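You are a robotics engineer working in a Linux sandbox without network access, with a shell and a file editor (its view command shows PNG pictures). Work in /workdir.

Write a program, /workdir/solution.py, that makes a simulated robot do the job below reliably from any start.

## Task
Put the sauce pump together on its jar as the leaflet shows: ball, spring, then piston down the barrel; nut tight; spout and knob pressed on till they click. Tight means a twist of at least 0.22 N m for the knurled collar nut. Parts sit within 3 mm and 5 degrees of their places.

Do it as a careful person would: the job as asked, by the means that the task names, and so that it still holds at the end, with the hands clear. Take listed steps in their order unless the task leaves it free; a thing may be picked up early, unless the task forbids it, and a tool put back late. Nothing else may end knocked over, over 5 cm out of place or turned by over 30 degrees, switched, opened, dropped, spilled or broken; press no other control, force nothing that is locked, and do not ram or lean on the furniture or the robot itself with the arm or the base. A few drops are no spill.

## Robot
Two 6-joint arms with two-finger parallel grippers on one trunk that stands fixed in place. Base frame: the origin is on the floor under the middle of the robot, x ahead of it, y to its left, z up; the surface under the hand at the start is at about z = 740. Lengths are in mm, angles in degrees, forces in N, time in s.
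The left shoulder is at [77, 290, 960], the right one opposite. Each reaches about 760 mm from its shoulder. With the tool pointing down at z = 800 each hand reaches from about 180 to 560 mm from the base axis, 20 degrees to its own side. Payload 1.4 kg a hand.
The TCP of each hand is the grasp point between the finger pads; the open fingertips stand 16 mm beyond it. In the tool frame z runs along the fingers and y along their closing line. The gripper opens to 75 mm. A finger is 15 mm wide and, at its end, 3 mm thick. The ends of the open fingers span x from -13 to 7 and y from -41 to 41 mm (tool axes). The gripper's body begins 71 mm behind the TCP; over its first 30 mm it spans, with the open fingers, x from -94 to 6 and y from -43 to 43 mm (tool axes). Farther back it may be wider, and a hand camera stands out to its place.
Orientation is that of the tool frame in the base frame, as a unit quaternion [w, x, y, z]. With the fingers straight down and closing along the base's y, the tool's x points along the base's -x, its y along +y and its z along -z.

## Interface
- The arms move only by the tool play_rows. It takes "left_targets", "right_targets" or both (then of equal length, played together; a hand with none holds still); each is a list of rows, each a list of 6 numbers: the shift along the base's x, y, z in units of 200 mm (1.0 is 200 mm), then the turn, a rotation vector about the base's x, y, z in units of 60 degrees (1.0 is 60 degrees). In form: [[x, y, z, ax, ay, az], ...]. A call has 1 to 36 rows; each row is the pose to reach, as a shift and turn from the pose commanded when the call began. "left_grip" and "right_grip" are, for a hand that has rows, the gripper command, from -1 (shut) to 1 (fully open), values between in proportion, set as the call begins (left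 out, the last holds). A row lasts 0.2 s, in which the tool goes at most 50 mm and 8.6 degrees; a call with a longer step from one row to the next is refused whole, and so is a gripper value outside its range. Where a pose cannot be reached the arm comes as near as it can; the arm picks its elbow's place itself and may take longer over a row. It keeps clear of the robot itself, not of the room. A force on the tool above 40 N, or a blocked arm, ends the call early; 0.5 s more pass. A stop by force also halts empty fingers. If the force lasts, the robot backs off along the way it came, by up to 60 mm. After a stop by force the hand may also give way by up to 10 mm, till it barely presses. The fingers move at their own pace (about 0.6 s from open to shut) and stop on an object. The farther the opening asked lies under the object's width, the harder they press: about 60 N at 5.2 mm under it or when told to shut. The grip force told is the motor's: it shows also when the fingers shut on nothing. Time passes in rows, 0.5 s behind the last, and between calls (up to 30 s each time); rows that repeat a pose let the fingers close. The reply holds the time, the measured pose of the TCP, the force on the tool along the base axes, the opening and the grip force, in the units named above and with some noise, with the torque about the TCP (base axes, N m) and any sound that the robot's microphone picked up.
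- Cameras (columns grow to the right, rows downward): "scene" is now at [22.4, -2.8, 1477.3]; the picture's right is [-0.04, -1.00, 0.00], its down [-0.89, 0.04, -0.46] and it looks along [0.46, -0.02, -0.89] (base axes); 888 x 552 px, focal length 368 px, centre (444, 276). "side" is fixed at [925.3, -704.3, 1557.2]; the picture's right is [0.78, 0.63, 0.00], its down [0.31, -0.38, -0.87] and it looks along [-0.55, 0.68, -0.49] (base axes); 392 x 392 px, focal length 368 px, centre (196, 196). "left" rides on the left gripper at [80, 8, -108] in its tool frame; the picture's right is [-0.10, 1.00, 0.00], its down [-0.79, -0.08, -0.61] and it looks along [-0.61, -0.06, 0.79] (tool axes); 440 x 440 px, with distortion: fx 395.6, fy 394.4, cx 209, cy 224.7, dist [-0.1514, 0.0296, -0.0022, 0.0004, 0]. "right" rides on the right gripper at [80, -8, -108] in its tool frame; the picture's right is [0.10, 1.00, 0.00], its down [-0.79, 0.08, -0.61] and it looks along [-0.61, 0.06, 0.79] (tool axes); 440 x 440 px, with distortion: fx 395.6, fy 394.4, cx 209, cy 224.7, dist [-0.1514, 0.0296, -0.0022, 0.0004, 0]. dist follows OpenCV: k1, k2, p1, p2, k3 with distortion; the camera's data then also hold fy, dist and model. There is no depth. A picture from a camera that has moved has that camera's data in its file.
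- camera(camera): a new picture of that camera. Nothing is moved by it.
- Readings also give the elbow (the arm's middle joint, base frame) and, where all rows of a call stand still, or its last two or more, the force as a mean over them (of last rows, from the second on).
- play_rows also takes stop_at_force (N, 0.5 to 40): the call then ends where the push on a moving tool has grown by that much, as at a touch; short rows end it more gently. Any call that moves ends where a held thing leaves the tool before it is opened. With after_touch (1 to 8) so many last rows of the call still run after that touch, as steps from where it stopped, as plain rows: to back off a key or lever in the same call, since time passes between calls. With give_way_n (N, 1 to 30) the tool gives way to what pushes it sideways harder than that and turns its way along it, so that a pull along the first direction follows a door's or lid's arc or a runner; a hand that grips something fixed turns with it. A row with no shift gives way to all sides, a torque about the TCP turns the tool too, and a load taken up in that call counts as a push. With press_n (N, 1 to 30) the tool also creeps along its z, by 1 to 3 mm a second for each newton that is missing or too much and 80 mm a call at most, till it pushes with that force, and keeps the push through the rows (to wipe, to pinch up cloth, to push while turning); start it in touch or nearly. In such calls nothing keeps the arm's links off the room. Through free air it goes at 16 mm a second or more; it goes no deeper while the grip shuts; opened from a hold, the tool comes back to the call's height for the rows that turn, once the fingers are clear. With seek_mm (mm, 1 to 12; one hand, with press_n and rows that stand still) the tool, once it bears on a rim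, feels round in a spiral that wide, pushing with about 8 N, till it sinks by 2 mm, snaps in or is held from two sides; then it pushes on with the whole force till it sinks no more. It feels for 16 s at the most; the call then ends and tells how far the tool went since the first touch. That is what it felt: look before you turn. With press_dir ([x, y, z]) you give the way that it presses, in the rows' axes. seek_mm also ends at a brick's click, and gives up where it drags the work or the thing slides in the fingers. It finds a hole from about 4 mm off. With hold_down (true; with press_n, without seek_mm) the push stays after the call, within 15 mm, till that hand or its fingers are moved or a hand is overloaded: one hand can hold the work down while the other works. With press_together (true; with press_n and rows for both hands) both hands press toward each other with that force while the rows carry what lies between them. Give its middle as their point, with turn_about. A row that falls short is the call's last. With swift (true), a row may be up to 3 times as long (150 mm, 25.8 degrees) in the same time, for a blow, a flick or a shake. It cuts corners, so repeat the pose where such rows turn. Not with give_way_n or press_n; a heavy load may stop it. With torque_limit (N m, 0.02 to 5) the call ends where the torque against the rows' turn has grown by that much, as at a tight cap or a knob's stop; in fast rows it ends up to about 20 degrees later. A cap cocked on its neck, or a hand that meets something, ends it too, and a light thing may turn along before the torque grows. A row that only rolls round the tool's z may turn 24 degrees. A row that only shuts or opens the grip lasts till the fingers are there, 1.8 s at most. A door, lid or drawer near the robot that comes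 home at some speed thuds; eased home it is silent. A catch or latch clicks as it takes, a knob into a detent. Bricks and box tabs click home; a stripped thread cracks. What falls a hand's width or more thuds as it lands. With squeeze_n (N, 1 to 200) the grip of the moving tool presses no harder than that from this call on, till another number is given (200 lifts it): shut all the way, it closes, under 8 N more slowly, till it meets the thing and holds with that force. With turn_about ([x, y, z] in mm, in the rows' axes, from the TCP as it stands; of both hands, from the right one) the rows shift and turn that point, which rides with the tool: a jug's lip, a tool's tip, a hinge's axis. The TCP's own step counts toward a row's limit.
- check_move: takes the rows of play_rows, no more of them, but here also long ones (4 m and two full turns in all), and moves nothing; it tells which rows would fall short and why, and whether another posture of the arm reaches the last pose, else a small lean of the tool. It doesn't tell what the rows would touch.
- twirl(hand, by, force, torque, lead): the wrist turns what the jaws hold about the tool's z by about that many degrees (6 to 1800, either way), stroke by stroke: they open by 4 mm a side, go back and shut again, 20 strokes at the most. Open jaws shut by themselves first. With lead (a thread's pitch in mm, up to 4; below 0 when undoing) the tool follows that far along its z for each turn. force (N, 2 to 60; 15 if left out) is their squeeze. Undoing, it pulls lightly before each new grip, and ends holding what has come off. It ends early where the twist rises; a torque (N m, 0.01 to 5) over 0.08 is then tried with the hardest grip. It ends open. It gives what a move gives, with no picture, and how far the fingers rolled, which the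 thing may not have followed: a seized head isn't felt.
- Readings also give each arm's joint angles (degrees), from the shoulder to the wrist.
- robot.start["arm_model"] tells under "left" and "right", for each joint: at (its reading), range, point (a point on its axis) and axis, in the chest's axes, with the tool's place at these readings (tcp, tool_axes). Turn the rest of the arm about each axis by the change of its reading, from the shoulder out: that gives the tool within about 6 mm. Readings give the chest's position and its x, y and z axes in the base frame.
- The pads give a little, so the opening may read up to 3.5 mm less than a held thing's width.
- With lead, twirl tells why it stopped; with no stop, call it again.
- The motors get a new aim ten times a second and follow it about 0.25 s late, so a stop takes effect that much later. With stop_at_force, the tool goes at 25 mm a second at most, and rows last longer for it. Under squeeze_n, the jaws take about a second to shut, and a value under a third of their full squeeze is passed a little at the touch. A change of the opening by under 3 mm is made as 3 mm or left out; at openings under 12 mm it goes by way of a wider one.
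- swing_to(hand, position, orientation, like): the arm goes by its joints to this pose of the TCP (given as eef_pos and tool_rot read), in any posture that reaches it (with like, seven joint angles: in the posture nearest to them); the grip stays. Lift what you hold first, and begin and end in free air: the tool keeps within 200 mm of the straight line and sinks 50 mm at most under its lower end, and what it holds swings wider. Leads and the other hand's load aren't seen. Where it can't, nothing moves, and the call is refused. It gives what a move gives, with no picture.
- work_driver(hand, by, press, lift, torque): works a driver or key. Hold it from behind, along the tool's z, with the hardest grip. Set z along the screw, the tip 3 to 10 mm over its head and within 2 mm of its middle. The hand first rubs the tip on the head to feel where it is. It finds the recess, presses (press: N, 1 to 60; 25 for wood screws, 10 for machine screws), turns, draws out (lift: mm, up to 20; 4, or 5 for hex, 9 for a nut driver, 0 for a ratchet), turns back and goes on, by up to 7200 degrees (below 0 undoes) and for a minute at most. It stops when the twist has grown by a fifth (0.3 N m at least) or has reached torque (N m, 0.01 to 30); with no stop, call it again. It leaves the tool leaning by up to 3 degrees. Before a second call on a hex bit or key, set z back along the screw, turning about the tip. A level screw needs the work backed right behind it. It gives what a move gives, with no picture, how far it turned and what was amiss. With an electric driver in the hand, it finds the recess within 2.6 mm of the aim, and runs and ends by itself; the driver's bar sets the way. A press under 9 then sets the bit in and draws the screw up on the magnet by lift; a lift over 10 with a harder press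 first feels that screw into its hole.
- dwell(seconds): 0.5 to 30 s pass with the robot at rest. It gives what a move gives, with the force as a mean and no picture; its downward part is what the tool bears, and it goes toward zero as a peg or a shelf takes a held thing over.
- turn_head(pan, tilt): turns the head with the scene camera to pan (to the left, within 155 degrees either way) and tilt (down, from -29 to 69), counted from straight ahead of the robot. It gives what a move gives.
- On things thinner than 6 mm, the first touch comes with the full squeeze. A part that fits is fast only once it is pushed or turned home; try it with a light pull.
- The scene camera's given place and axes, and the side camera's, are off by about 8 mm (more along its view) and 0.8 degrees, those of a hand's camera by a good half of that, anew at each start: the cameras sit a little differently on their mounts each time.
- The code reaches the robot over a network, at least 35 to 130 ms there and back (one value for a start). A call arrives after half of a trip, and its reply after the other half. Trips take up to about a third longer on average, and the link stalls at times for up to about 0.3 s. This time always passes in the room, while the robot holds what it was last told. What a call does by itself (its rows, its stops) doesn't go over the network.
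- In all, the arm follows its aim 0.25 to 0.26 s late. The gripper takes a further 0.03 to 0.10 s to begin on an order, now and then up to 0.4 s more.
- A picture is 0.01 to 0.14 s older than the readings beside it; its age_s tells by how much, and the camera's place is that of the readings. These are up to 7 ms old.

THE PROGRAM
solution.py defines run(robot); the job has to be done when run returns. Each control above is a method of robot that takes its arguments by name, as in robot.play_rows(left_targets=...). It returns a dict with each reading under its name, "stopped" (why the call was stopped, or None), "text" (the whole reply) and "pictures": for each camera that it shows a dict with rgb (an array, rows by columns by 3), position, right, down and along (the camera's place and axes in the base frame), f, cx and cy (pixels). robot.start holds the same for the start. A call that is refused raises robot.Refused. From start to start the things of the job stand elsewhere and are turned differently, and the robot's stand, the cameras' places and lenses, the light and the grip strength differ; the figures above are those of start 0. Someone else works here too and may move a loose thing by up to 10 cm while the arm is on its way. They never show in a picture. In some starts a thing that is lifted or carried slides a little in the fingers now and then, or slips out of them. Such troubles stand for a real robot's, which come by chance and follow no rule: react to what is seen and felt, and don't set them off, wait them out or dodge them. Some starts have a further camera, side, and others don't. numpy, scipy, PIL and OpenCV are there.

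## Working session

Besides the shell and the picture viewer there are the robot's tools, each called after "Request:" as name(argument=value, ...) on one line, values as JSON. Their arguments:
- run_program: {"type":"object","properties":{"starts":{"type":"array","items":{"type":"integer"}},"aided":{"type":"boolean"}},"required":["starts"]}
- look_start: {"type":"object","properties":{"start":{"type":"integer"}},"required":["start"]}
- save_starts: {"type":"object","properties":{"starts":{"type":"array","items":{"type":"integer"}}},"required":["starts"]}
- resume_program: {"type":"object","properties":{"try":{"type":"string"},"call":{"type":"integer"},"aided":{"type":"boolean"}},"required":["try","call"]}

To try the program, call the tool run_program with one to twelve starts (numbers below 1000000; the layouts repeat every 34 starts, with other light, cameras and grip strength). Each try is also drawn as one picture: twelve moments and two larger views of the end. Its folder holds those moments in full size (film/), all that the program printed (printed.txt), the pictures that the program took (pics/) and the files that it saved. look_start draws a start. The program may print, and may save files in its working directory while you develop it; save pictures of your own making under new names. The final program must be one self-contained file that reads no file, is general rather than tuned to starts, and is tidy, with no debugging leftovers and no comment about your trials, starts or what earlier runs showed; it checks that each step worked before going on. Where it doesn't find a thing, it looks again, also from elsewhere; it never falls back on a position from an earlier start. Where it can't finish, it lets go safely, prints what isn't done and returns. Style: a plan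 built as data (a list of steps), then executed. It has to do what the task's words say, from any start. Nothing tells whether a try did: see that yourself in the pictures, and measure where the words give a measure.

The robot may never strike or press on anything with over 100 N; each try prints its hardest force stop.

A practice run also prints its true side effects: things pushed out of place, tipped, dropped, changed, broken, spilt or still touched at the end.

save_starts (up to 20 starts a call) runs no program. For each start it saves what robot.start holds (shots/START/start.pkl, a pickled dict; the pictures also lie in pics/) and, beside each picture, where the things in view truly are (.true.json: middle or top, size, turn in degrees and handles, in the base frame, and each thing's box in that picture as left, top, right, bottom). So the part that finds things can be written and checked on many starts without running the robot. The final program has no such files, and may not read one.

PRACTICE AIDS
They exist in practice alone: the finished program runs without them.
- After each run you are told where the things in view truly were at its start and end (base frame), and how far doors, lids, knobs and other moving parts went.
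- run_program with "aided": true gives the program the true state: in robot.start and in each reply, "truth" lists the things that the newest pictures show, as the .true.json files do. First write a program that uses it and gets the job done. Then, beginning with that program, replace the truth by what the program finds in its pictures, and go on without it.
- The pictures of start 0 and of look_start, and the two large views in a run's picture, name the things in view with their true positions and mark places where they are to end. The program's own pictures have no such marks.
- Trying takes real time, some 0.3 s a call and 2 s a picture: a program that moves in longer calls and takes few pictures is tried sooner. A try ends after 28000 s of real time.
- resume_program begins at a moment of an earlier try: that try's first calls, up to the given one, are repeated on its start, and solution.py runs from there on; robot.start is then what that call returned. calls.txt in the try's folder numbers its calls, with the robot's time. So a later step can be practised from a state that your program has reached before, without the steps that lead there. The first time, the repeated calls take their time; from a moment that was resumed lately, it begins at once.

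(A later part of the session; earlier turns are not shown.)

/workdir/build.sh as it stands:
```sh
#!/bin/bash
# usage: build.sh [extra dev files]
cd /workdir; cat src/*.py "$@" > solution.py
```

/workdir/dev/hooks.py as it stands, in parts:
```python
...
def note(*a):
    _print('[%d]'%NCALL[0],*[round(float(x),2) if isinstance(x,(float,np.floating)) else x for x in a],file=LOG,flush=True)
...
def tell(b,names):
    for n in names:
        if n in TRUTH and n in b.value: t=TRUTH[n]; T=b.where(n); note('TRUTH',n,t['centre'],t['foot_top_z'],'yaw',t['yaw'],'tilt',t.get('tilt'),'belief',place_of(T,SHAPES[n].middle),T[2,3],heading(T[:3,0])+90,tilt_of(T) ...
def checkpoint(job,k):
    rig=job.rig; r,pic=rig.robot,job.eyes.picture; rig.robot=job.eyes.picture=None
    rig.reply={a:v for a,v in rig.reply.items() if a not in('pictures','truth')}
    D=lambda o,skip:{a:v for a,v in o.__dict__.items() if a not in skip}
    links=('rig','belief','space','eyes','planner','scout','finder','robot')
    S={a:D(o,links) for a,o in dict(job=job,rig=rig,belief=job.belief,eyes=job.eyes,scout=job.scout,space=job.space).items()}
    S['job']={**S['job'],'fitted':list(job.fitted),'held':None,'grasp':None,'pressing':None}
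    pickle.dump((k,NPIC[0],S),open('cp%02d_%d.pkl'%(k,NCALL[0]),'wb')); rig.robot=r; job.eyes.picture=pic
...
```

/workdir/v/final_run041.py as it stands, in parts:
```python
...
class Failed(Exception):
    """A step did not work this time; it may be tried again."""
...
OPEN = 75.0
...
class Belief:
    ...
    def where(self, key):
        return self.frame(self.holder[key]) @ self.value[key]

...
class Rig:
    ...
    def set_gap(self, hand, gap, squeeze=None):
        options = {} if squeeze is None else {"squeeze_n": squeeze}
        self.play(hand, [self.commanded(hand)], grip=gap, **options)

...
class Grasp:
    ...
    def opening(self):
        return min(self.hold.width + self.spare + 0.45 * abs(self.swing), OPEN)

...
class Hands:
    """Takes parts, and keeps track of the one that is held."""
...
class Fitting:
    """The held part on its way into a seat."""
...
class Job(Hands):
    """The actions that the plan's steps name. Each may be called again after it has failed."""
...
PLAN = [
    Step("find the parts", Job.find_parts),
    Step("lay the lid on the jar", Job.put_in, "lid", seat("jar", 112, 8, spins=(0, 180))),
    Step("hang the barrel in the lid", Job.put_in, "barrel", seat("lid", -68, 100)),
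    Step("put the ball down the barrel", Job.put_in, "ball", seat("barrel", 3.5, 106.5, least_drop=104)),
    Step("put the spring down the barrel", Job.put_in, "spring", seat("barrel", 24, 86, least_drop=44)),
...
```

View /workdir/runs/041_start268/film.png

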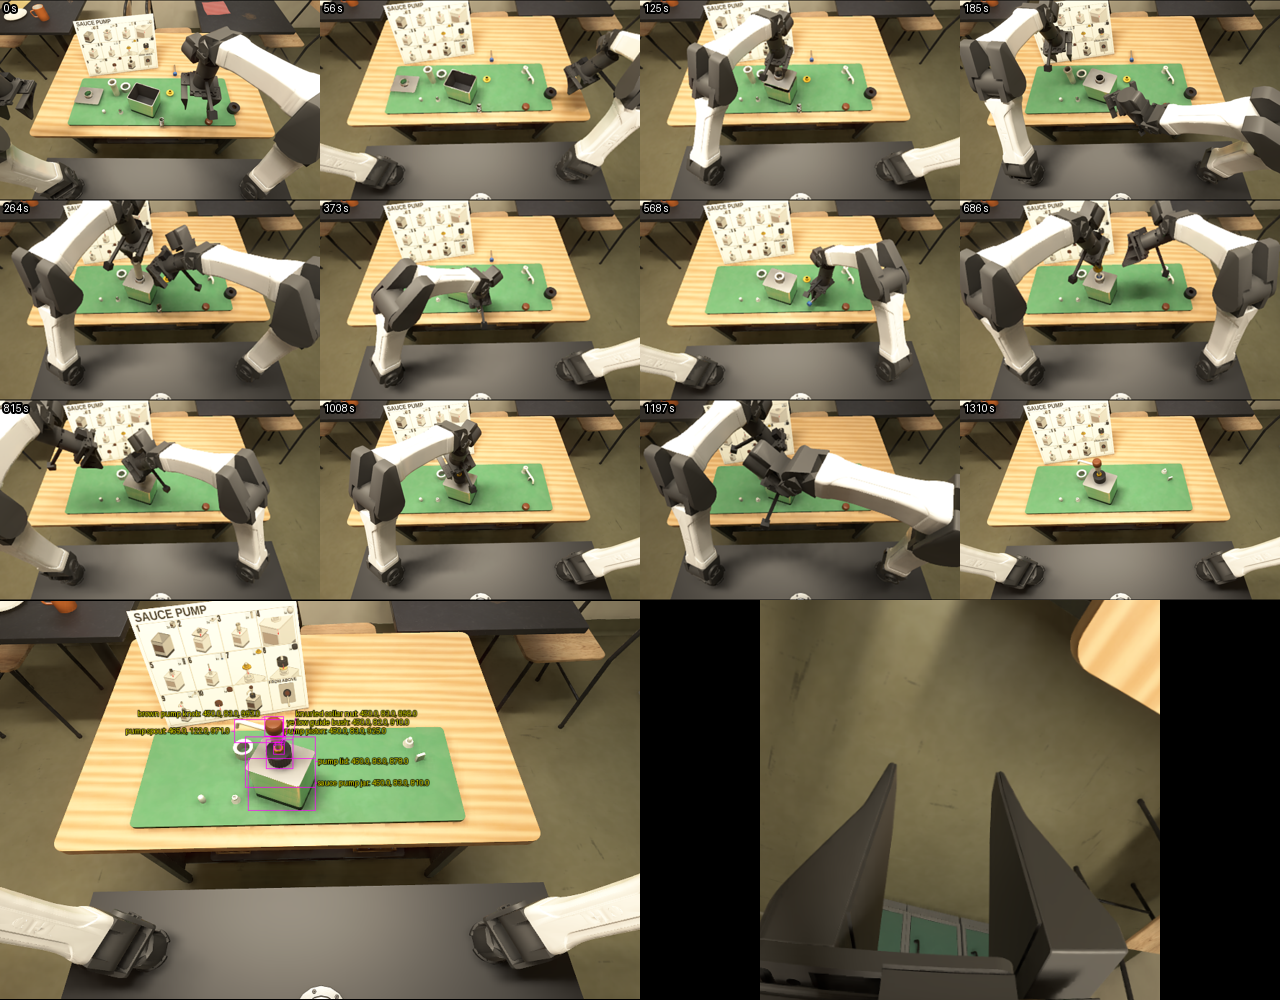

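```bash
cd /workdir && cat src/f_rig.py && sed -n 110,170p src/g_space.py && cat src/c_parts.py
```

```text
# ---------------------------------------------------------------- moving the arms

ROW_UNITS = np.array([200.0] * 3 + [60.0] * 3)
# Shaking the joints by this much, ever less, frees them from their friction.
SHAKE = 0.85 * np.array([1, 1, -1, 1, 1, 1])
JOINT_STIFFNESS = np.array([80.0, 80, 80, 10, 10, 10])  # N m per radian
OTHER = {"left": "right", "right": "left"}


def paced(hand, path, speed):
    """Rows along a path of motor angles, at most speed mm each, gentle at both ends."""
    dense = np.vstack([np.linspace(a, b, 16, endpoint=False) for a, b in zip(path, path[1:])] + [path[-1]])
    T = forward(hand, dense)
    steps = difference(T[1:], T[:-1])
    cost = np.max([norm(steps[:, :3]), 5.8 * norm(steps[:, 3:]), 4.0 * np.abs(np.diff(dense, axis=0)).max(1)], 0)
    run = np.r_[0, np.cumsum(cost + 1e-6)]
    count = int(run[-1] / speed + 2.5) if run[-1] > speed / 2 else 1
    pace = np.minimum(np.minimum(np.arange(count) + 1, count - np.arange(count)), 3)
    marks = np.cumsum(pace) / pace.sum() * run[-1]
    return np.stack([np.interp(marks, run, column) for column in dense.T], -1)


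class Rig:
    """The robot's controls, with the poses last commanded and the estimate kept up to date."""

    def __init__(self, robot):
        self.robot, self.reply = robot, dict(robot.start)
        self.belief = Belief(robot.start)
        self.aim = {hand: reading_pose(robot.start, hand) for hand in BASES}
        self.adrift = set()  # hands whose command is only roughly known since a stop
        self.opening = {hand: OPEN for hand in BASES}  # before the fingers were last shut
        self.sounds = []

    def gap(self, hand):
        return float(self.reply[hand + "_finger_gap"])

    def force(self, hand):
        return np.array(self.reply[hand + "_ft_force"], float)

    def twist(self, hand):
        return float(self.reply[hand + "_moment"][2])

    def squeeze(self, hand):
        return float(self.reply[hand + "_finger_force"])

    def heard(self, *words):
        """Whether one of these sounds was picked up since the list of sounds was last cleared."""
        return any(word in sound for sound in self.sounds for word in words)

    def commanded(self, hand):
        return solve(hand, self.aim[hand])[0]

    def ask(self, control, **arguments):
        """Calls one of the robot's controls, and keeps what its microphone has picked up."""
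        try:
            reply = getattr(self.robot, control)(**arguments)
        except self.robot.Refused as refusal:
            raise Failed(f"{control} was refused: {refusal}") from None
        self.sounds += [line for line in reply["text"].splitlines() if "heard" in line]
        return reply

    def take(self, reply):
        self.reply.update(reply)
        for hand in BASES:
            self.belief.follow(hand, reading_pose(reply, hand))

    def rows(self, hand, motors):
        rows = difference(forward(hand, motors), self.aim[hand])
        for before, turn in zip(rows[:, 3:], rows[1:, 3:]):
            if norm(turn - before) > 180:
                turn -= 360 * unit(turn)
        return {hand + "_targets": (rows / ROW_UNITS).tolist()}

    def allows(self, hand, motors):
        """Whether the robot's own check passes these rows."""
        some = np.unique(np.linspace(0, len(motors) - 1, 36).astype(int))
        return "fall short" not in self.ask("check_move", **self.rows(hand, motors[some]))["text"]

    def play(self, hand, motors, grip=None, **options):
        """Plays rows of motor angles, and fails if they are stopped."""
        if grip is not None:
            self.opening[hand] = grip or self.opening[hand]
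            options[hand + "_grip"] = float(np.clip(2 * grip / OPEN - 1, -1, 1))
        for first in range(0, len(motors), 20):
            part = np.asarray(motors[first:first + 20])
            reply = self.ask("play_rows", **self.rows(hand, part), **options)
            self.take(reply)
            stop = reply["stopped"] or ("out of reach" if "out of reach" in reply["text"] else None)
            if stop:
                self.aim[hand] = reading_pose(reply, hand)
                self.adrift.add(hand)
                raise Failed(f"the {hand} arm was stopped: {stop}")
            self.aim[hand] = forward(hand, part[-1])

    def go(self, hand, path, speed=42, hold=1, **options):
        """Follows a path of motor angles."""
        rows = paced(hand, [self.commanded(hand), *path], speed)
        self.play(hand, [*rows] + [rows[-1]] * hold, **options)

    def line(self, hand, T, start=None):
        """Motor angles along the straight way to the tool pose T."""
        start = self.belief.arm_at(hand, self.commanded(hand))[2] if start is None else start
        delta = difference(T, start)
        shares = np.linspace(0, 1, int(norm(delta[:3]) / 12) + 2)[1:]
        motors, room = self.belief.motors_for(hand, np.array([nudged(start, t * delta) for t in shares]))
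        if room.min() < -1:
            raise Failed(f"the {hand} arm does not reach")
        return motors

    def rise(self, hand, height, speed=14, **options):
        """Goes up, as far as the arm reaches."""
        T = self.belief.tool(hand)
        heights = np.linspace(0, height, 9)[1:]
        path = []
        for h in heights:
            motors, room = self.belief.motors_for(hand, raised(T, h))
            if room < 0:
                break
            path.append(motors)
        if path:
            self.go(hand, path, speed, **options)

    @staticmethod
    def shake(motors, size=1.0):
        return [motors + share * SHAKE for share in [*np.linspace(size, 0, 9) * (-1) ** np.arange(9), 0]]

    def settle(self, hand, T, within=0.6, point=(0.0, 0.0, 0.0), by_way_of=None):
        """Brings the tool, in free air, to T, and its point (tool frame) exactly so."""
        aim = T
        for _ in range(5):
            path, speed = (self.line(hand, aim), 25) if by_way_of is None else (by_way_of, 42)
            rows, by_way_of = paced(hand, [self.commanded(hand), *path], speed), None
            self.play(hand, [*rows[:-1], *self.shake(rows[-1])])
            self.belief.links[hand] = self.belief.motors[hand]
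            if hand in self.adrift:
                self.adrift.remove(hand)
                self.aim[hand] = reading_pose(self.reply, hand)
            miss = difference(self.belief.tool(hand) @ pose(p=point), T @ pose(p=point))
            if norm(miss[:3] * [1, 1, 0.6]) < within and norm(miss[3:]) < 0.7:
                return
            aim = shifted(aim, -0.5 * np.clip(miss[:3], -3, 3))

    def set_gap(self, hand, gap, squeeze=None):
        options = {} if squeeze is None else {"squeeze_n": squeeze}
        self.play(hand, [self.commanded(hand)], grip=gap, **options)

    def pushing(self, hand, motors, point, force):
        """The motor angles that make the soft arm, held at these, exert a force at a point."""
        points, axes, _ = self.belief.arm_at(hand, motors)
        torques = np.cross(axes, (point - points) / 1000) @ force
        return motors + torques / JOINT_STIFFNESS / RAD


            if room_of(np.array(via)).min() > 2 and all(map(free, [a, *via], [*via, b])):
                return [a, *via, b, goal]
        return None

    def travel(self, hand, goal, **options):
        """Moves an arm to the motor angles by a free way."""
        if np.abs(goal - self.rig.commanded(hand)).max() < 0.05:
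            return
        for margin in (14.0, 22.0, 6.0):
            path = self.route(hand, goal, margin)
            if path and self.rig.allows(hand, paced(hand, [self.rig.commanded(hand), *path], 42)):
                for leg in path:
                    if np.abs(leg - self.rig.commanded(hand)).max() > 0.05:
                        self.rig.go(hand, [leg], hold=int(leg is goal), **options)
                return
        raise NoWay(f"no free way for the {hand} arm")

    def travel_to_any(self, hand, goals):
        """Moves an arm to one of the first goals; tells whether it could."""
        for goal in itertools.islice(goals, 0, 16, 4):
            try:
                self.travel(hand, goal)
                return True
            except NoWay:
                continue
        return False

    def back_off(self, hand):
        """Lifts a hand until it is no longer close to anything."""
        for _ in range(4):
            clouds = gripper_clouds(self.rig.gap(hand)) + self.load(hand)
            if self.clearance(hand, self.belief.links[hand][None], clouds, self.obstacles(hand)) > 10:
                break
            self.rig.rise(hand, 30)

    def park(self, hand):
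        try:
            self.travel(hand, parked(hand))
        except NoWay:
            self.back_off(hand)
            self.travel(OTHER[hand], parked(OTHER[hand]))
            self.travel(hand, parked(hand))

    def reach(self, hand, tools):
        """Travels to the first tool pose, with the other arm out of the way of them all."""
        motors, other = self.belief.motors_for(hand, np.array(tools))[0], OTHER[hand]
        clouds = gripper_clouds(OPEN) + self.load(hand)
        if (self.clearance(hand, motors, clouds, self.arm_obstacles(other)).min() < 24
                or self.route(hand, motors[0], 22.0) is None):
            self.park(other)
        try:
            self.travel(hand, motors[0])
        except NoWay:
            self.park(other)
            self.travel(hand, motors[0])


# ---------------------------------------------------------------- the things

SHAPES = {
    "board": Shape(cylinder("green", 15, -10, 0, core=(135, 405), crease=(0, 1)), turns=1),
    "ring": Shape(Solid("white", [(17, 0, -1), (27, 0, 0), (27, 28), (18.5, 28, 0), (17, 26)])),
    "peg": Shape(Solid("white", [(0, 0), (8, 0, 0), (7.8, 18, 0), (6, 22), (0, 22)])),
    "tee": Shape(Solid("white", [(0, 0), (12, 0, 0), (7, 12.7, 0.3), (7, 18.5, -1), (0, 14.5)])),
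    "stand": Shape(
        Solid("steel", [(0, 0), (16, 0, 0), (13, 10, -1), (5, 10, -1), (5, 22, -1), (0, 22)]),
        cylinder("steel", 1, 0, 25.5, at=pose(p=[60, 0, 0]), core=(3, 11), crease=(0, 1)), turns=1),
    "leaflet": Shape(
        cylinder("white", 1, -2, 0, core=(150, 209), crease=(0, 1),
                 at=pose(about(1, -61.0), [73, 0, 132])), turns=1),
    "jar": Shape(
        Solid("steel", [(0, 16), (8, 16, -1), (8, 120), (4.2, 120, -1), (4.2, 16.5, -1), (0, 16.5)],
              core=(57, 42)),
        Solid("black", [(0, 16.5), (5.8, 16.5, -1), (5.8, 120, -1), (5.7, 120), (5.7, 18, -1), (0, 18)],
              core=(55.4, 40.4)),
        cylinder("black", 8, 0, 16, core=(56.8, 41.8)), turns=2),
    "lid": Shape(
        cylinder("steel", 8.5, 8, 12, core=(58.4, 43.4), crease=(0, 1)),
        Solid("steel", [(0.1, 0, -1), (5, 0, -1), (5, 8, -1), (0.1, 8, -1)], core=(55, 40)),
        Solid("steel", [(17, 12, -1), (22, 12, 0.3), (21, 32), (17.3, 32)]), turns=2),
    "barrel": Shape(
        Solid("white", [(4, 0, -1), (13, 0, 0), (16, 5, 0), (16, 100, 0), (21, 100, 0.5),
                        (21, 109.4, 0.7), (13.6, 110, 0.7), (13, 8, -1), (4, 4, -1)])),
    "ball": Shape(MirrorBall(7.5)),
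    "spring": Shape(cylinder("wire", 11.5, 0.5, 63.7, crease=(0, 0))),
    "piston": Shape(
        Solid("blue", [(0, 0), (10.7, 0, 0), (11.8, 1.5, 0), (11.8, 14), (0, 14)]),
        Solid("steel", [(0, 14), (6, 14, 0.5), (6, 84, 0), (4.5, 87, 0.5), (0, 87)])),
    "bush": Shape(
        Solid("yellow", [(6.3, 0), (12.3, 0, 0), (12.3, 6.5, 0), (20.4, 6.5, 0.3), (20.5, 11.2),
                         (10.4, 11.3, 0.5), (10.5, 22.8, 0.3), (9, 24.3, 0.3), (6.3, 24.3)])),
    "nut": Shape(
        Solid("black", [(23, 0), (27.7, 0, 0), (27.9, 31), (11.1, 31), (11.1, 27, -1), (23, 27, -1)])),
    "spout": Shape(
        Solid("white", [(6, 0, -1), (12.85, 0, 0.3), (12.85, 26.3), (5.2, 27.3, 0.5), (4.15, 35.9, 0.7), (0, 35.9),
                        (0, 14), (6, 14, -1)]),
        *tube("white", 5.1, [(11, 0, 19), (77.3, 0, 18.8), (83.9, 0, 16.8), (87.9, 0, 10.5), (91.9, 0, -2.55)]),
        turns=1),
    "knob": Shape(
        Solid("brown", [(5, 0), (17.7, 0, 0), (17.9, 14.2, 0.3), (15, 19.6, 0.5), (0, 19.6), (0, 10),
                        (5, 10, -1)])),
}

# What is fixed on the board, in the board's frame.
FIXTURES = {
    "ring": pose(p=[70, 150, 0]),
    "peg": pose(p=[-80, 245, 0]),
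    "tee": pose(p=[-80, 160, 0]),
    "stand": pose(about(2, -160.0), [90, -310, 0]),
}
# Parts that are kept on a fixture, and their pose on it.
KEPT = {"ball": ("tee", pose(p=[0, 0, 14.5])), "spout": ("stand", pose(p=[0, 0, 12.6]))}
# Off its stand, the spout rests on its nozzle and so is tilted.
STANDING = {"spout": -2.1}
# The tilt at which long parts lie on a level top.
LYING = {"barrel": 87.0, "spring": 90.0, "piston": 94.5}
# The height and radius of the two rims on which they then rest.
LYING_ON = {"barrel": [(5, 16), (100, 21)], "spring": [(2, 11.5), (62, 11.5)], "piston": [(14, 11.8), (84, 6)]}
```

```bash
cd /workdir && cat src/h_find.py && cat src/c_robot.py
```

```text
# ---------------------------------------------------------------- searching

@dataclass(frozen=True)
class Looks:
    """What tells a thing in a picture: a colour, where on it that is, and how it may have tipped."""
    colour: str
    mark: tuple
    size: float
    least_colour: float = 0.4
    tilts: tuple = ()
    rare_tilts: tuple = ()
    least_worth: float = 0.5


LOOKS = {
    "leaflet": Looks("white", (73, 0, 132), 240),
    "jar": Looks("black", (0, 0, 115), 100, 0.3),
    "lid": Looks("white", (0, 0, 12), 90, 0.4, (), (20, 165)),
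    "nut": Looks("black", (0, 0, 20), 45, 0.4, (18,), (90, 180)),
    "bush": Looks("yellow", (0, 0, 12), 32, 0.4, (32,), (132, 180)),
    "knob": Looks("brown", (0, 0, 13), 28, 0.3, (27,), (90, 180)),
    "piston": Looks("blue", (0, 0, 8), 18, 0.2, (LYING["piston"],), (50, 72)),
    "barrel": Looks("white", (0, 0, 95), 40, 0.2, (LYING["barrel"],), (60, 180)),
    "spout": Looks("white", (0, 0, 17), 22, 0.4, (), (90,)),
    "spring": Looks("wire", (0, 0, 32), 24, 0.6, (LYING["spring"],)),
    "ball": Looks("mirror", (0, 0, 7.5), 13, least_worth=0.68),
}
SQUAT = ("lid", "nut", "bush", "knob")  # these can stay leaning on the board's edge


def attitudes(name, tilts):
    """Orientations to try for a thing at these tilts."""
    turns = SHAPES[name].turns
    for tilt in tilts:
        period = 360 / turns if turns else 0 if tilt % 180 == 0 else 180 if name == "spring" else 360
        for yaw in np.arange(0, period, 12 if SHAPES[name].size > 30 else 24) if period else [0.0]:
            for sense in (1, -1) if turns and tilt == 90 else (1,):
                yield about(2, yaw) @ about(0, sense * float(tilt))


class Finder:
    """Finds things that are not where they were believed to be, or not yet known."""

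    def __init__(self, eyes):
        self.eyes, self.belief, self.space = eyes, eyes.belief, eyes.space

    def on_level(self, picture, uv, z):
        """Where the rays through pixels meet a level plane."""
        camera = self.belief.where(picture.camera)
        rays = picture.ray(np.asarray(uv, float)) @ camera[:3, :3].T
        return camera[:3, 3] + rays * ((z - camera[2, 3]) / np.minimum(rays[..., 2:], -0.05))

    def off_board(self, points):
        """How far points lie outside the board's outline; below 0 inside."""
        p = np.abs(carry(inverse(self.belief.where("board")), points)[..., :2])
        solid = SHAPES["board"].solids[0]
        return norm(np.maximum(p - solid.core, 0)) + np.minimum((p - solid.core).max(-1), 0) - solid.corners[1, 0]

    def find_board(self, picture):
        green = cv2.morphologyEx(np.uint8(picture.colours["green"] > 0.5), cv2.MORPH_OPEN, disk(3))
        _, labels, stats, _ = cv2.connectedComponentsWithStats(cv2.dilate(green, disk(15)))
        if len(stats) < 2:
            return False
        v, u = np.nonzero(green * (labels == 1 + stats[1:, cv2.CC_STAT_AREA].argmax()))
        points = self.on_level(picture, np.c_[u, v], BOARD_Z)[:, :2].astype(np.float32)
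        centre, sides, angle = cv2.minAreaRect(points)
        yaw = angle + 90 * (sides[0] > sides[1])
        best = (0, None)
        for turn in (0, 180):
            self.belief.put("board", pose(about(2, yaw + turn), [*centre, BOARD_Z]), spread_of(15, 0.1, 0.02, 2))
            for name, X in FIXTURES.items():
                self.belief.put(name, X, spread_of(0.2, 0.1, 0.05, 0.2), "board")
            whiteness = sum(View(picture, SHAPES[name], self.belief.relative(name, picture.camera)[0])
                            .scores(list(itertools.product(range(-6, 7, 2), repeat=2)))[1].max()
                            for name in ("ring", "peg", "tee"))
            best = max(best, (whiteness, self.belief.value["board"]), key=lambda option: option[0])
        self.belief.value["board"] = best[1]
        if self.eyes.sees(self.eyes.track(picture, ["board", "ring", "tee", "peg"]), "board"):
            return True
        for name in ("board", *FIXTURES):
            self.belief.forget(name)
        return False

    def unexplained(self, picture, name):
        """The pixels that no other known thing covers."""
        into_camera, free = inverse(self.belief.where(picture.camera)), np.ones(picture.clear.shape, np.uint8)
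        for other in self.space.things():
            if other not in (name, "board"):
                for rim in SHAPES[other].rims:
                    points = carry(into_camera @ self.belief.where(other), rim)
                    if points[:, 2].min() > 20:
                        hull = cv2.convexHull(np.rint(picture.project(points)).astype(np.int32))
                        cv2.polylines(cv2.fillConvexPoly(free, hull, 0), [hull], True, 0, 3)
        return free

    def seeds(self, picture, name, free, near):
        """Pixels at which the thing's colour gathers and nothing known explains it."""
        looks, into_camera = LOOKS[name], inverse(self.belief.where(picture.camera))
        step = 2
        uv = np.stack(np.meshgrid(*[np.arange(0, n, step) for n in picture.size]), -1)
        ground = self.on_level(picture, uv, BOARD_Z + looks.mark[2] / 2)
        depths = carry(into_camera, ground)[..., 2]
        wanted = (self.off_board(ground) < (480 if name == "leaflet" else 200)) & (ground[..., 0] > 130)
        wanted &= picture.clear[::step, ::step] > depths
        if near is not None:
            wanted &= norm(ground[..., :2] - near[0][:2]) < near[1]
        if not wanted.any():
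            return []
        depth = np.percentile(depths[wanted], 30)
        own = picture.wire(depth)[0] if looks.colour == "wire" else picture.colours[looks.colour]
        width = looks.size * picture.focal[0] / depth / step
        strength = (own * free)[::step, ::step].astype(np.float32)
        peaks = cv2.GaussianBlur(strength, (0, 0), 0.35 * width) - 0.9 * cv2.GaussianBlur(strength, (0, 0), width)
        ground_near = cv2.GaussianBlur(picture.ground[::step, ::step], (0, 0), width)
        peaks *= wanted * ramp(ground_near, 0.0, 0.5)
        found, least = [], max(0.015, 0.2 * peaks.max())
        while len(found) < 4 and peaks.max() > least:
            v, u = np.unravel_index(peaks.argmax(), peaks.shape)
            found.append(np.array([u, v]) * step)
            cv2.circle(peaks, (int(u), int(v)), int(0.8 * width + 1), 0, -1)
        return found

    def resting(self, picture, name, R, uv):
        """The pose in which the thing, so turned, rests with its mark at the pixel."""
        mark, low = R @ LOOKS[name].mark, R @ SHAPES[name].lowest(R)
        for floor in (BOARD_Z, TABLE_Z):
            T = pose(R, self.on_level(picture, uv, floor + mark[2] - low[2]) - mark)
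            under = T[:3, 3] + (R @ SHAPES[name].middle if tilt_of(T) % 180 < 1 else low)
            if self.off_board(under[None])[0] < 0:
                break
        return T

    def candidates(self, picture, name, seeds, tilts):
        """Poses (base frame) that explain the picture near the seeds, the likeliest first."""
        shape, into_camera, found = SHAPES[name], inverse(self.belief.where(picture.camera)), []
        for uv, R in itertools.product(seeds, attitudes(name, tilts)):
            view = View(picture, shape, into_camera @ self.resting(picture, name, R, uv))
            if len(view.rows) < 10:
                continue
            reach = max(0.45 * LOOKS[name].size, 0.3 * shape.size) * picture.focal[0] / view.depth
            steps = np.unique(np.rint(np.linspace(-reach, reach, 17)))
            shifts = np.array(list(itertools.product(steps, steps)))
            edge, colour = view.scores(shifts)
            score = edge + 0.5 * colour
            found.append((score.max(), self.resting(picture, name, R, uv + shifts[score.argmax()])))
        return [T for _, T in sorted(found, key=lambda item: -item[0])]

    def doubtful(self, name, T):
        """Whether a thing at this pose may be leaning by more than one distant look tells."""
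        if tilt_of(T) % 180 > 1:
            return True
        return name in SQUAT and -7 < self.off_board(T[None, :3, 3])[0] < SHAPES[name].solids[0].reach + 5

    def freedom(self, name, T):
        """How far from a first guess the thing may be."""
        slack = 3 + SHAPES[name].size / 25
        if not self.doubtful(name, T):
            spread = spread_of(slack, 0.1, 0.05, 6)
        elif name in LYING and abs(tilt_of(T) - LYING[name]) < 12:
            spread = spread_of(slack, 2.5, 3.5, 10)
        else:
            spread = spread_of(slack, 2.5, 10, 10)
        if not SHAPES[name].turns:
            keep = np.eye(6) - np.pad(0.95 * np.outer(T[:3, 2], T[:3, 2]), (3, 0))
            spread = keep @ spread @ keep.T
        lever = moved_to(place_of(T, SHAPES[name].middle), T[:3, 3])
        return lever @ spread @ lever.T

    @staticmethod
    def stands_out(picture, shape, T, free):
        """What share of the unexplained pixels round a thing's outline show bare board or table."""
        inside = np.zeros(free.shape, np.uint8)
        for rim in shape.rims:
            cv2.fillConvexPoly(inside, cv2.convexHull(np.rint(picture.project(carry(T, rim))).astype(np.int32)), 1)
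        around = (cv2.dilate(inside, disk(11)) > cv2.dilate(inside, disk(5))) & (free > 0) & (picture.clear > 9e3)
        return (picture.ground[around].sum() + 3) / (around.sum() + 5)

    def best_fit(self, picture, name, poses, free):
        """(worth, fit, pose tried) for the best of the first few poses."""
        best, others, shape = (0, None, None), self.eyes.hiders(name, picture.camera), SHAPES[name]
        into_camera = inverse(self.belief.where(picture.camera))
        axes = in_axes(into_camera[:3, :3])
        for T in poses[:5]:
            H = self.belief.jacobian(picture.camera, T[:3, 3])
            spread = axes @ (self.freedom(name, T) + H @ self.belief.P @ H.T) @ axes.T
            spread += fit_noise(shape, into_camera @ T)
            fit = fit_shape(picture, shape, into_camera @ T, spread, others)
            if fit and fit.share > 0.3 and fit.colour > LOOKS[name].least_colour:
                apart = 1.0 if name == "leaflet" else self.stands_out(picture, shape, fit.T, free)
                worth = (fit.matched + 0.25 * (fit.colour - 1) + 0.2 * min(fit.share - 0.7, 0)
                         + 0.6 * min(apart - 0.8, 0) - 0.002 * fit.surprise)
                best = max(best, (worth, fit, T), key=lambda option: option[0])
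        return best

    def find(self, picture, name, near=None):
        """Searches a picture for a thing, if given near a (point, distance); tells whether it is there."""
        free = self.unexplained(picture, name)
        seeds = self.seeds(picture, name, free, near)
        worth, fit, T = 0.0, None, None
        for tilts, handicap in (((0,), 0.0), (LOOKS[name].tilts, 0.02), (LOOKS[name].rare_tilts, 0.08)):
            if tilts and worth < 0.9 - 1.5 * handicap:
                best = self.best_fit(picture, name, self.candidates(picture, name, seeds, tilts), free)
                if best[0] - handicap > worth:
                    worth, fit, T = best[0] - handicap, *best[1:]
        note("find", name, len(seeds), fit and "%.2f: %.2f/%.2f/%.2f" % (worth, fit.matched, fit.colour, fit.share))
        if worth < LOOKS[name].least_worth:
            return False
        R = (self.belief.where(picture.camera) @ fit.T)[:3, :3]
        if not self.doubtful(name, T):
            R = turn_onto(R[:, 2], T[:3, 2]) @ R
        T = self.resting(picture, name, R, picture.project(place_of(fit.T, LOOKS[name].mark)))
        self.belief.put(name, T, self.freedom(name, T) + spread_of(8, 0, 0, 0))
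        self.eyes.track(picture, [name])
        return True


# ---------------------------------------------------------------- the robot's own shape

OPEN = 75.0
# Cross-sections of a finger: z, and there its least x, greatest x and thickness.
FINGER = [(16.0, -9.0, 5.2, 3.0), (-11.0, -30.0, 5.8, 7.3), (-52.0, -60.0, 6.5, 23.5)]
# The finger's outline as its camera sees it: (z, x) of the back edge, (z, thickness) in front.
FINGER_BACK = np.array([(-32, -43.1), (-20, -35.0), (0, -22.3), (6, -17.9), (12, -12.3), (16, -8.7)])
FINGER_FRONT = np.array([(-40, 18.6), (-12, 7.5), (-6, 6.5), (16, 2.9)])
FINGER_PAD = 0.75


def box(low, high):
    return np.array(list(itertools.product(*zip(low, high))), float)


def gripper_pieces(gap):
    """Corners of convex pieces in the tool frame: the fingers' four first, then the rest."""
    pieces = [np.array([(x, side * (gap / 2 + t), z) for z, back, front, thick in FINGER[k:k + 2]
                        for x in (back, front) for t in (0, thick)])
              for k in (0, 1) for side in (-1, 1)]
    half = max(gap / 2 + 36, 56)
    camera = carry(pose(about(1, -37.7), (80, 0, -108)), box((-13, -21, -26), (13, 21, 0)))
    return pieces + [box((-92, -half, -71), (7, half, -52)), box((-94, -45, -95), (7, 45, -71)),
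                     box((-76, -32, -200), (-12, 32, -95)), camera, box((-12, -12, -130), (80, 12, -116))]


class Fingers:
    """The fingers as a shape to fit, which tells how their camera sits."""
    colour, size, width, spacing, middle = "black", 48.0, 48.0, 2.0, np.zeros(3)

    def __init__(self, gap):
        self.solids, rows, points = (self,), [], []
        z = np.arange(15.0, -38, -1.5)
        for side in (-1, 1):
            inner = np.c_[np.interp(z, *FINGER_BACK.T), 0 * z + side * (gap / 2 + FINGER_PAD), z]
            outer = np.c_[5.4 - z / 50, side * (gap / 2 + np.interp(z, *FINGER_FRONT.T)), z]
            tip = np.array([(5.1, side * (gap / 2 + t), 16.0) for t in (1.3, 1.8, 2.3)])
            for line, outward in ((inner[z > -31], (0, -side, 0)), (outer, (0, side, 0)), (tip, UP)):
                rows.append(np.c_[line, unit(np.gradient(line, axis=0)),
                                  np.tile([*outward, 1, 0], (len(line), 1))])
            points.append((inner + outer) / 2)
        self.rows, self.points = np.vstack(rows), np.vstack(points)
        self.normals = np.tile([0.7, 0, -0.7], (len(self.points), 1))
        self.colours = np.array([self.colour] * len(self.points))

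    def outline(self, eye, spacing):
        return self.rows

    def hides(self, points, eye):
        return np.zeros(len(points), bool)


class Cloud:
    """Points on the surface of a piece that moves with the tool."""

    def __init__(self, points, padding=0.0):
        self.points, self.padding = points, padding
        self.centre = (points.min(0) + points.max(0)) / 2
        self.radius = norm(points - self.centre).max() + padding


def hexahedron_cloud(corners, spacing, padding):
    cube = corners.reshape(2, 2, 2, 3)
    steps = [np.linspace(0, 1, int(norm(np.diff(cube, axis=k)).max() / spacing + 2)) for k in range(3)]
    points = np.einsum("ai,bj,ck,ijkx->abcx", *[np.c_[1 - t, t] for t in steps], cube)
    inner = np.zeros(points.shape[:3], bool)
    inner[1:-1, 1:-1, 1:-1] = True
    return Cloud(points[~inner], padding)


@functools.lru_cache(64)
def gripper_clouds(gap):
    detail = [(5, 0)] * 2 + [(8, 1)] * 2 + [(15, 3)] * 5
    return [hexahedron_cloud(piece, *d) for piece, d in zip(gripper_pieces(gap), detail)]


class Boxes:
    """The boxes round some pieces, as an obstacle."""

    def __init__(self, pieces):
        self.centres = np.array([(piece.max(0) + piece.min(0)) / 2 for piece in pieces])
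        self.halves = np.array([np.ptp(piece, axis=0) / 2 for piece in pieces])

    def distance(self, points):
        d = np.abs(points[..., None, :] - self.centres) - self.halves
        return (norm(np.maximum(d, 0)) + np.minimum(d.max(-1), 0)).min(-1)

    def hides(self, points, eye, slack):
        faces = self.centres[:, None] + (self.halves[:, None] + slack) * [[-1], [1]]
        shares = (faces - eye) / (points - eye + 1e-9)[:, None, None]
        return np.any(np.maximum(shares.min(2).max(-1), 0) < np.minimum(shares.max(2).min(-1), 1), -1)


class Balls:
    def __init__(self, centres, radii):
        self.centres, self.radii = centres, radii

    def distance(self, points):
        return (norm(points[..., None, :] - self.centres) - self.radii).min(-1)


def skeleton(points, axes):
    """An arm's shoulder, elbow, forearm's bend, knuckle, wrist and wrist motor."""
    shoulder, elbow, knuckle, wrist = np.moveaxis(points[..., 1:5, :], -2, 0)
    bend = 0.75 * elbow + 0.25 * knuckle + 0.15 * np.cross(knuckle - elbow, axes[..., 2, :])
    return np.stack([shoulder, elbow, bend, knuckle, wrist, wrist + 60 * axes[..., 4, :]], -2)


# Balls along the skeleton: after which of its points, at what share of the way, how large.
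LINKS = np.array([(0, 0, 50)] + [(0, t, 42) for t in np.arange(1, 7) / 6] + [(2, t, 42) for t in np.arange(6) / 5]
                 + [(3, 0.5, 42), (3, 1, 42), (4, 1, 42)])
FAR_FROM_HAND = 10  # so many of them, from the shoulder out, can be met by the arm's own hand


def link_balls(points, axes):
    bones, first = skeleton(points, axes), LINKS[:, 0].astype(int)
    return bones[..., first, :] + np.diff(bones, axis=-2)[..., first, :] * LINKS[:, 1:2]


TABLE = Boxes([box((100, -900, 600), (1100, 900, TABLE_Z))])
TRUNK = Boxes([box((-300, -520, 798), (156, 520, 868)), box((-300, -520, 600), (142, 520, 874)),
               box((-60, -50, 870), (50, 50, 1500))]
              + [box(base - [36, 36, 100], base + [36, 36, 0]) for base in BASES.values()])


def raised(T, height):
    """Tool poses so much higher; beside the trunk they also draw away from its beam."""
    return shifted(T, height * (UP + 0.35 * ramp(T[..., 0, 3:], 200, 188) * [1, 0, 0]))
```

```bash
cd /workdir && grep -H -B3 "held thing left" runs/*/log.txt | grep -v TRACE | cut -c1-200 | head -60; grep -l "held thing left" runs/*/printed.txt
```

```text
runs/022_start12/log.txt-[434] pic 115 right !lid 0.86/42 board 0.88/0 nut 0.86/0 bush 0.83/0 spout 0.77/0 piston 0.87/2
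runs/022_start12/log.txt-[439] stroke 0.07 0.32 53.8 13.5 [1.6 2.1 1.4]
runs/022_start12/log.txt-[440] stroke 0.07 0.08 37.2 1.9 [-2.7 -2.4 -2.2]
runs/022_start12/log.txt:[441] REPLY play_rows stopped in row 4 (right hand): the held thing left the tool; the commanded pose is now the measured one stopped in row 4 (right hand): the held thing lef
runs/022_start12/log.txt:[441] PRINT screw the nut tight: the right arm was stopped: stopped in row 4 (right hand): the held thing left the tool; the commanded pose is now the measured one
runs/022_start12/log.txt-[444] == strokes right lean 20.0 156.0 height 0.07
runs/022_start12/log.txt-[448] pic 116 right lid 0.77/7 board 0.90/2 nut 0.85/1 ring 0.88/3 bush 0.83/21 piston 0.87/0 tee 0.72/2 peg 0.75/1
runs/022_start12/log.txt-[454] stroke 0.07 0.34 53.2 13.4 [2.5 1.  1. ]
runs/022_start12/log.txt:[455] REPLY play_rows stopped in row 8 (right hand): the held thing left the tool; the commanded pose is now the measured one stopped in row 8 (right hand): the held thing lef
runs/022_start12/log.txt:[455] PRINT screw the nut tight: the right arm was stopped: stopped in row 8 (right hand): the held thing left the tool; the commanded pose is now the measured one
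--
runs/022_start12/log.txt-[462] pic 117 right lid 0.81/7 board 0.88/2 nut 0.88/2 ring 0.86/2 bush 0.83/10 piston 0.88/1 tee 0.72/1 peg 0.78/0
runs/022_start12/log.txt-[469] stroke 0.05 0.29 53.8 12.9 [3.4 0.5 1.5]
runs/022_start12/log.txt-[470] stroke 0.05 0.06 34.5 4.7 [2.5 1.9 0.5]
runs/022_start12/log.txt:[471] REPLY play_rows stopped in row 3 (right hand): the held thing left the tool; the commanded pose is now the measured one stopped in row 3 (right hand): the held thing lef
runs/022_start12/log.txt:[471] PRINT screw the nut tight: the right arm was stopped: stopped in row 3 (right hand): the held thing left the tool; the commanded pose is now the measured one
runs/022_start12/log.txt-[474] == strokes right lean 20.0 156.0 height 0.05
runs/022_start12/log.txt-[478] pic 118 right lid 0.79/9 board 0.90/2 nut 0.88/2 ring 0.88/4 bush 0.80/13 piston 0.89/6 tee 0.75/1 peg 0.76/1
runs/022_start12/log.txt-[483] stroke 0.02 0.39 53.2 13.2 [ 0.9  1.5 -0.6]
runs/022_start12/log.txt:[484] REPLY play_rows stopped in row 9 (right hand): the held thing left the tool; the commanded pose is now the measured one stopped in row 9 (right hand): the held thing lef
runs/022_start12/log.txt:[484] PRINT screw the nut tight: the right arm was stopped: stopped in row 9 (right hand): the held thing left the tool; the commanded pose is now the measured one
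--
runs/022_start12/log.txt-[491] pic 119 right lid 0.78/9 board 0.90/3 nut 0.87/1 ring 0.88/2 bush 0.80/5 piston 0.91/1 tee 0.71/2 peg 0.74/2
runs/022_start12/log.txt-[498] stroke 0.0 0.28 54.0 13.1 [2.4 1.9 0.4]
runs/022_start12/log.txt-[499] stroke 0.0 0.08 35.2 1.4 [ 1.2  1.1 -1.2]
runs/022_start12/log.txt:[500] REPLY play_rows stopped in row 3 (right hand): the held thing left the tool; the commanded pose is now the measured one stopped in row 3 (right hand): the held thing lef
runs/022_start12/log.txt:[500] PRINT screw the nut tight: the right arm was stopped: stopped in row 3 (right hand): the held thing left the tool; the commanded pose is now the measured one
--
runs/022_start12/log.txt-[508] pic 120 right !lid 0.43/24 board 0.74/3 !nut 0.22/7 !ring 0.54/3 !bush 0.74/93 !piston 0.66/45 !tee 0.31/4 peg 0.75/3
runs/022_start12/log.txt-[513] stroke 0.0 0.28 53.8 14.6 [ 1.6 -0.5  3.2]
runs/022_start12/log.txt-[514] stroke 0.0 0.1 34.8 4.2 [0.8 0.8 4.5]
runs/022_start12/log.txt:[515] REPLY play_rows stopped in row 5 (right hand): the held thing left the tool; the commanded pose is now the measured one stopped in row 5 (right hand): the held thing lef
runs/022_start12/log.txt:[515] PRINT screw the nut tight: the right arm was stopped: stopped in row 5 (right hand): the held thing left the tool; the commanded pose is now the measured one
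runs/022_start12/log.txt-[518] == strokes right lean 20.0 156.0 height 0.0
runs/022_start12/log.txt-[522] pic 121 right lid 0.75/9 board 0.87/9 nut 0.86/2 ring 0.86/11 bush 0.84/21 piston 0.89/6 tee 0.76/4 peg 0.74/6
runs/022_start12/log.txt-[527] stroke 0.05 0.29 53.2 13.3 [ 2.3  2.4 -0.7]
runs/022_start12/log.txt:[528] REPLY play_rows stopped in row 9 (right hand): the held thing left the tool; the commanded pose is now the measured one stopped in row 9 (right hand): the held thing lef
runs/022_start12/log.txt:[528] PRINT screw the nut tight: the right arm was stopped: stopped in row 9 (right hand): the held thing left the tool; the commanded pose is now the measured one
--
runs/022_start2/log.txt-[350] stroke 0.4 0.17 54.0 16.2 [ 0.9 -1.5  1.7]
runs/022_start2/log.txt-[351] stroke 0.4 0.19 54.0 10.0 [-0.4 -0.9 -0.4]
runs/022_start2/log.txt-[352] stroke 0.4 0.02 50.2 9.9 [-1.8 -0.4 -0.3]
runs/022_start2/log.txt:[353] REPLY play_rows stopped in row 6 (left hand): the held thing left the tool; the commanded pose is now the measured one stopped in row 6 (left hand): the held thing left t
runs/022_start2/log.txt:[353] PRINT screw the nut tight: the left arm was stopped: stopped in row 6 (left hand): the held thing left the tool; the commanded pose is now the measured one
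runs/022_start2/log.txt-[355] == strokes left lean 20.0 150.0 height 0.4
runs/022_start2/log.txt-[360] pic 92 left lid 0.82/23 board 0.86/12 nut 0.83/4 bush 0.83/4 spout 0.80/15 piston 0.88/3 knob 0.88/19
runs/022_start2/log.txt-[366] stroke 0.2 0.21 54.3 10.1 [ 1.9 -0.7  0.2]
runs/022_start2/log.txt:[367] REPLY play_rows stopped in row 7 (left hand): the held thing left the tool; the commanded pose is now the measured one stopped in row 7 (left hand): the held thing left t
runs/022_start2/log.txt:[367] PRINT screw the nut tight: the left arm was stopped: stopped in row 7 (left hand): the held thing left the tool; the commanded pose is now the measured one
--
runs/022_start2/log.txt-[373] pic 93 left lid 0.76/14 board 0.89/1 nut 0.84/1 bush 0.79/1 spout 0.77/3 piston 0.89/0 knob 0.89/4
runs/022_start2/log.txt-[377] stroke 0.18 0.2 54.3 9.8 [ 2.4 -0.3 -0.1]
runs/022_start2/log.txt-[378] stroke 0.18 0.06 44.8 9.8 [ 1.7 -1.9  0.2]
runs/022_start2/log.txt:[379] REPLY play_rows stopped in row 5 (left hand): the held thing left the tool; the commanded pose is now the measured one stopped in row 5 (left hand): the held thing left t
runs/022_start2/log.txt:[379] PRINT screw the nut tight: the left arm was stopped: stopped in row 5 (left hand): the held thing left the tool; the commanded pose is now the measured one
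--
runs/022_start2/log.txt-[392] stroke 0.06 0.29 55.5 13.2 [-0.1  0.5 -0.2]
runs/022_start2/log.txt-[393] stroke 0.06 0.29 52.8 11.5 [ 1.1 -2.8  0.5]
runs/022_start2/log.txt-[394] stroke 0.06 0.16 42.9 10.7 [-0.6 -3.8  0. ]
runs/022_start2/log.txt:[395] REPLY play_rows stopped in row 5 (left hand): the held thing left the tool; the commanded pose is now the measured one stopped in row 5 (left hand): the held thing left t
runs/022_start12/printed.txt
runs/022_start2/printed.txt
runs/022_start4/printed.txt
runs/026_start120/printed.txt
runs/030_start141/printed.txt
runs/037_start225/printed.txt
runs/037_start244/printed.txt
runs/041_start249/printed.txt
runs/041_start256/printed.txt
runs/041_start268/printed.txt
runs/041_start301/printed.txt
```

```bash
cd /workdir && cat > dev/p15.py <<'E'
# fault injection: parts fall in the middle of their first carry
LIMIT=560
_approach=Fitting.approach; DROP=[None]; CUR=[0]
SETS=[{'lid','ball','bush','knob'},{'barrel','piston','nut','spout'},{'spring','bush','nut','spout','knob'}]
def approach(s):
    if DROP[0] is None:
        k=int(abs(TRUTH['jar']['centre'][0])+abs(TRUTH['jar']['centre'][1]))%3
        DROP[0]=set(SETS[k]); note('WILL DROP',DROP[0])
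    if s.name not in DROP[0]: return _approach(s)
    rig=s.rig; _play=rig.play; left=[5+NCALL[0]%3]
    def drop():
        DROP[0].discard(s.name); rig.__dict__.pop('play',None); s.__dict__.pop('watch',None)
        o=rig.opening[s.hand]; rig.set_gap(s.hand,min(s.hold.width+12,OPEN)); rig.opening[s.hand]=o
        note('DROPPED',s.name,'from',s.belief.where(s.name)[:3,3]); raise Failed('INJECTED drop')
    def play(hand,motors,*a,**k):
        if hand!=s.hand: return _play(hand,motors,*a,**k)
        n=min(left[0],len(motors)); _play(hand,motors[:n],*a,**k); left[0]-=n
        if left[0]<=0: drop()
    rig.play=play; s.watch=drop
    try: _approach(s)
    finally: rig.__dict__.pop('play',None); s.__dict__.pop('watch',None)
Fitting.approach=approach
_carry=carry_out
def carry_out(job,step):
    CUR[0]=PLAN.index(step); return _carry(job,step)
_free=Hands.free_hands; LASTCP=[-1]
def free_hands(s):
    _free(s)
    if s.held is None and LASTCP[0]!=CUR[0] and CUR[0]: LASTCP[0]=CUR[0]; checkpoint(s,CUR[0])
Hands.free_hands=free_hands
_plan_move=Job.plan_move
def plan_move(s,name,seat):
    tell(s.belief,[name]); return _plan_move(s,name,seat)
Job.plan_move=plan_move
E
./build.sh dev/hooks.py dev/p15.py && python3 -c "import ast;ast.parse(open('solution.py').read())"
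```

```text
(no output)
```

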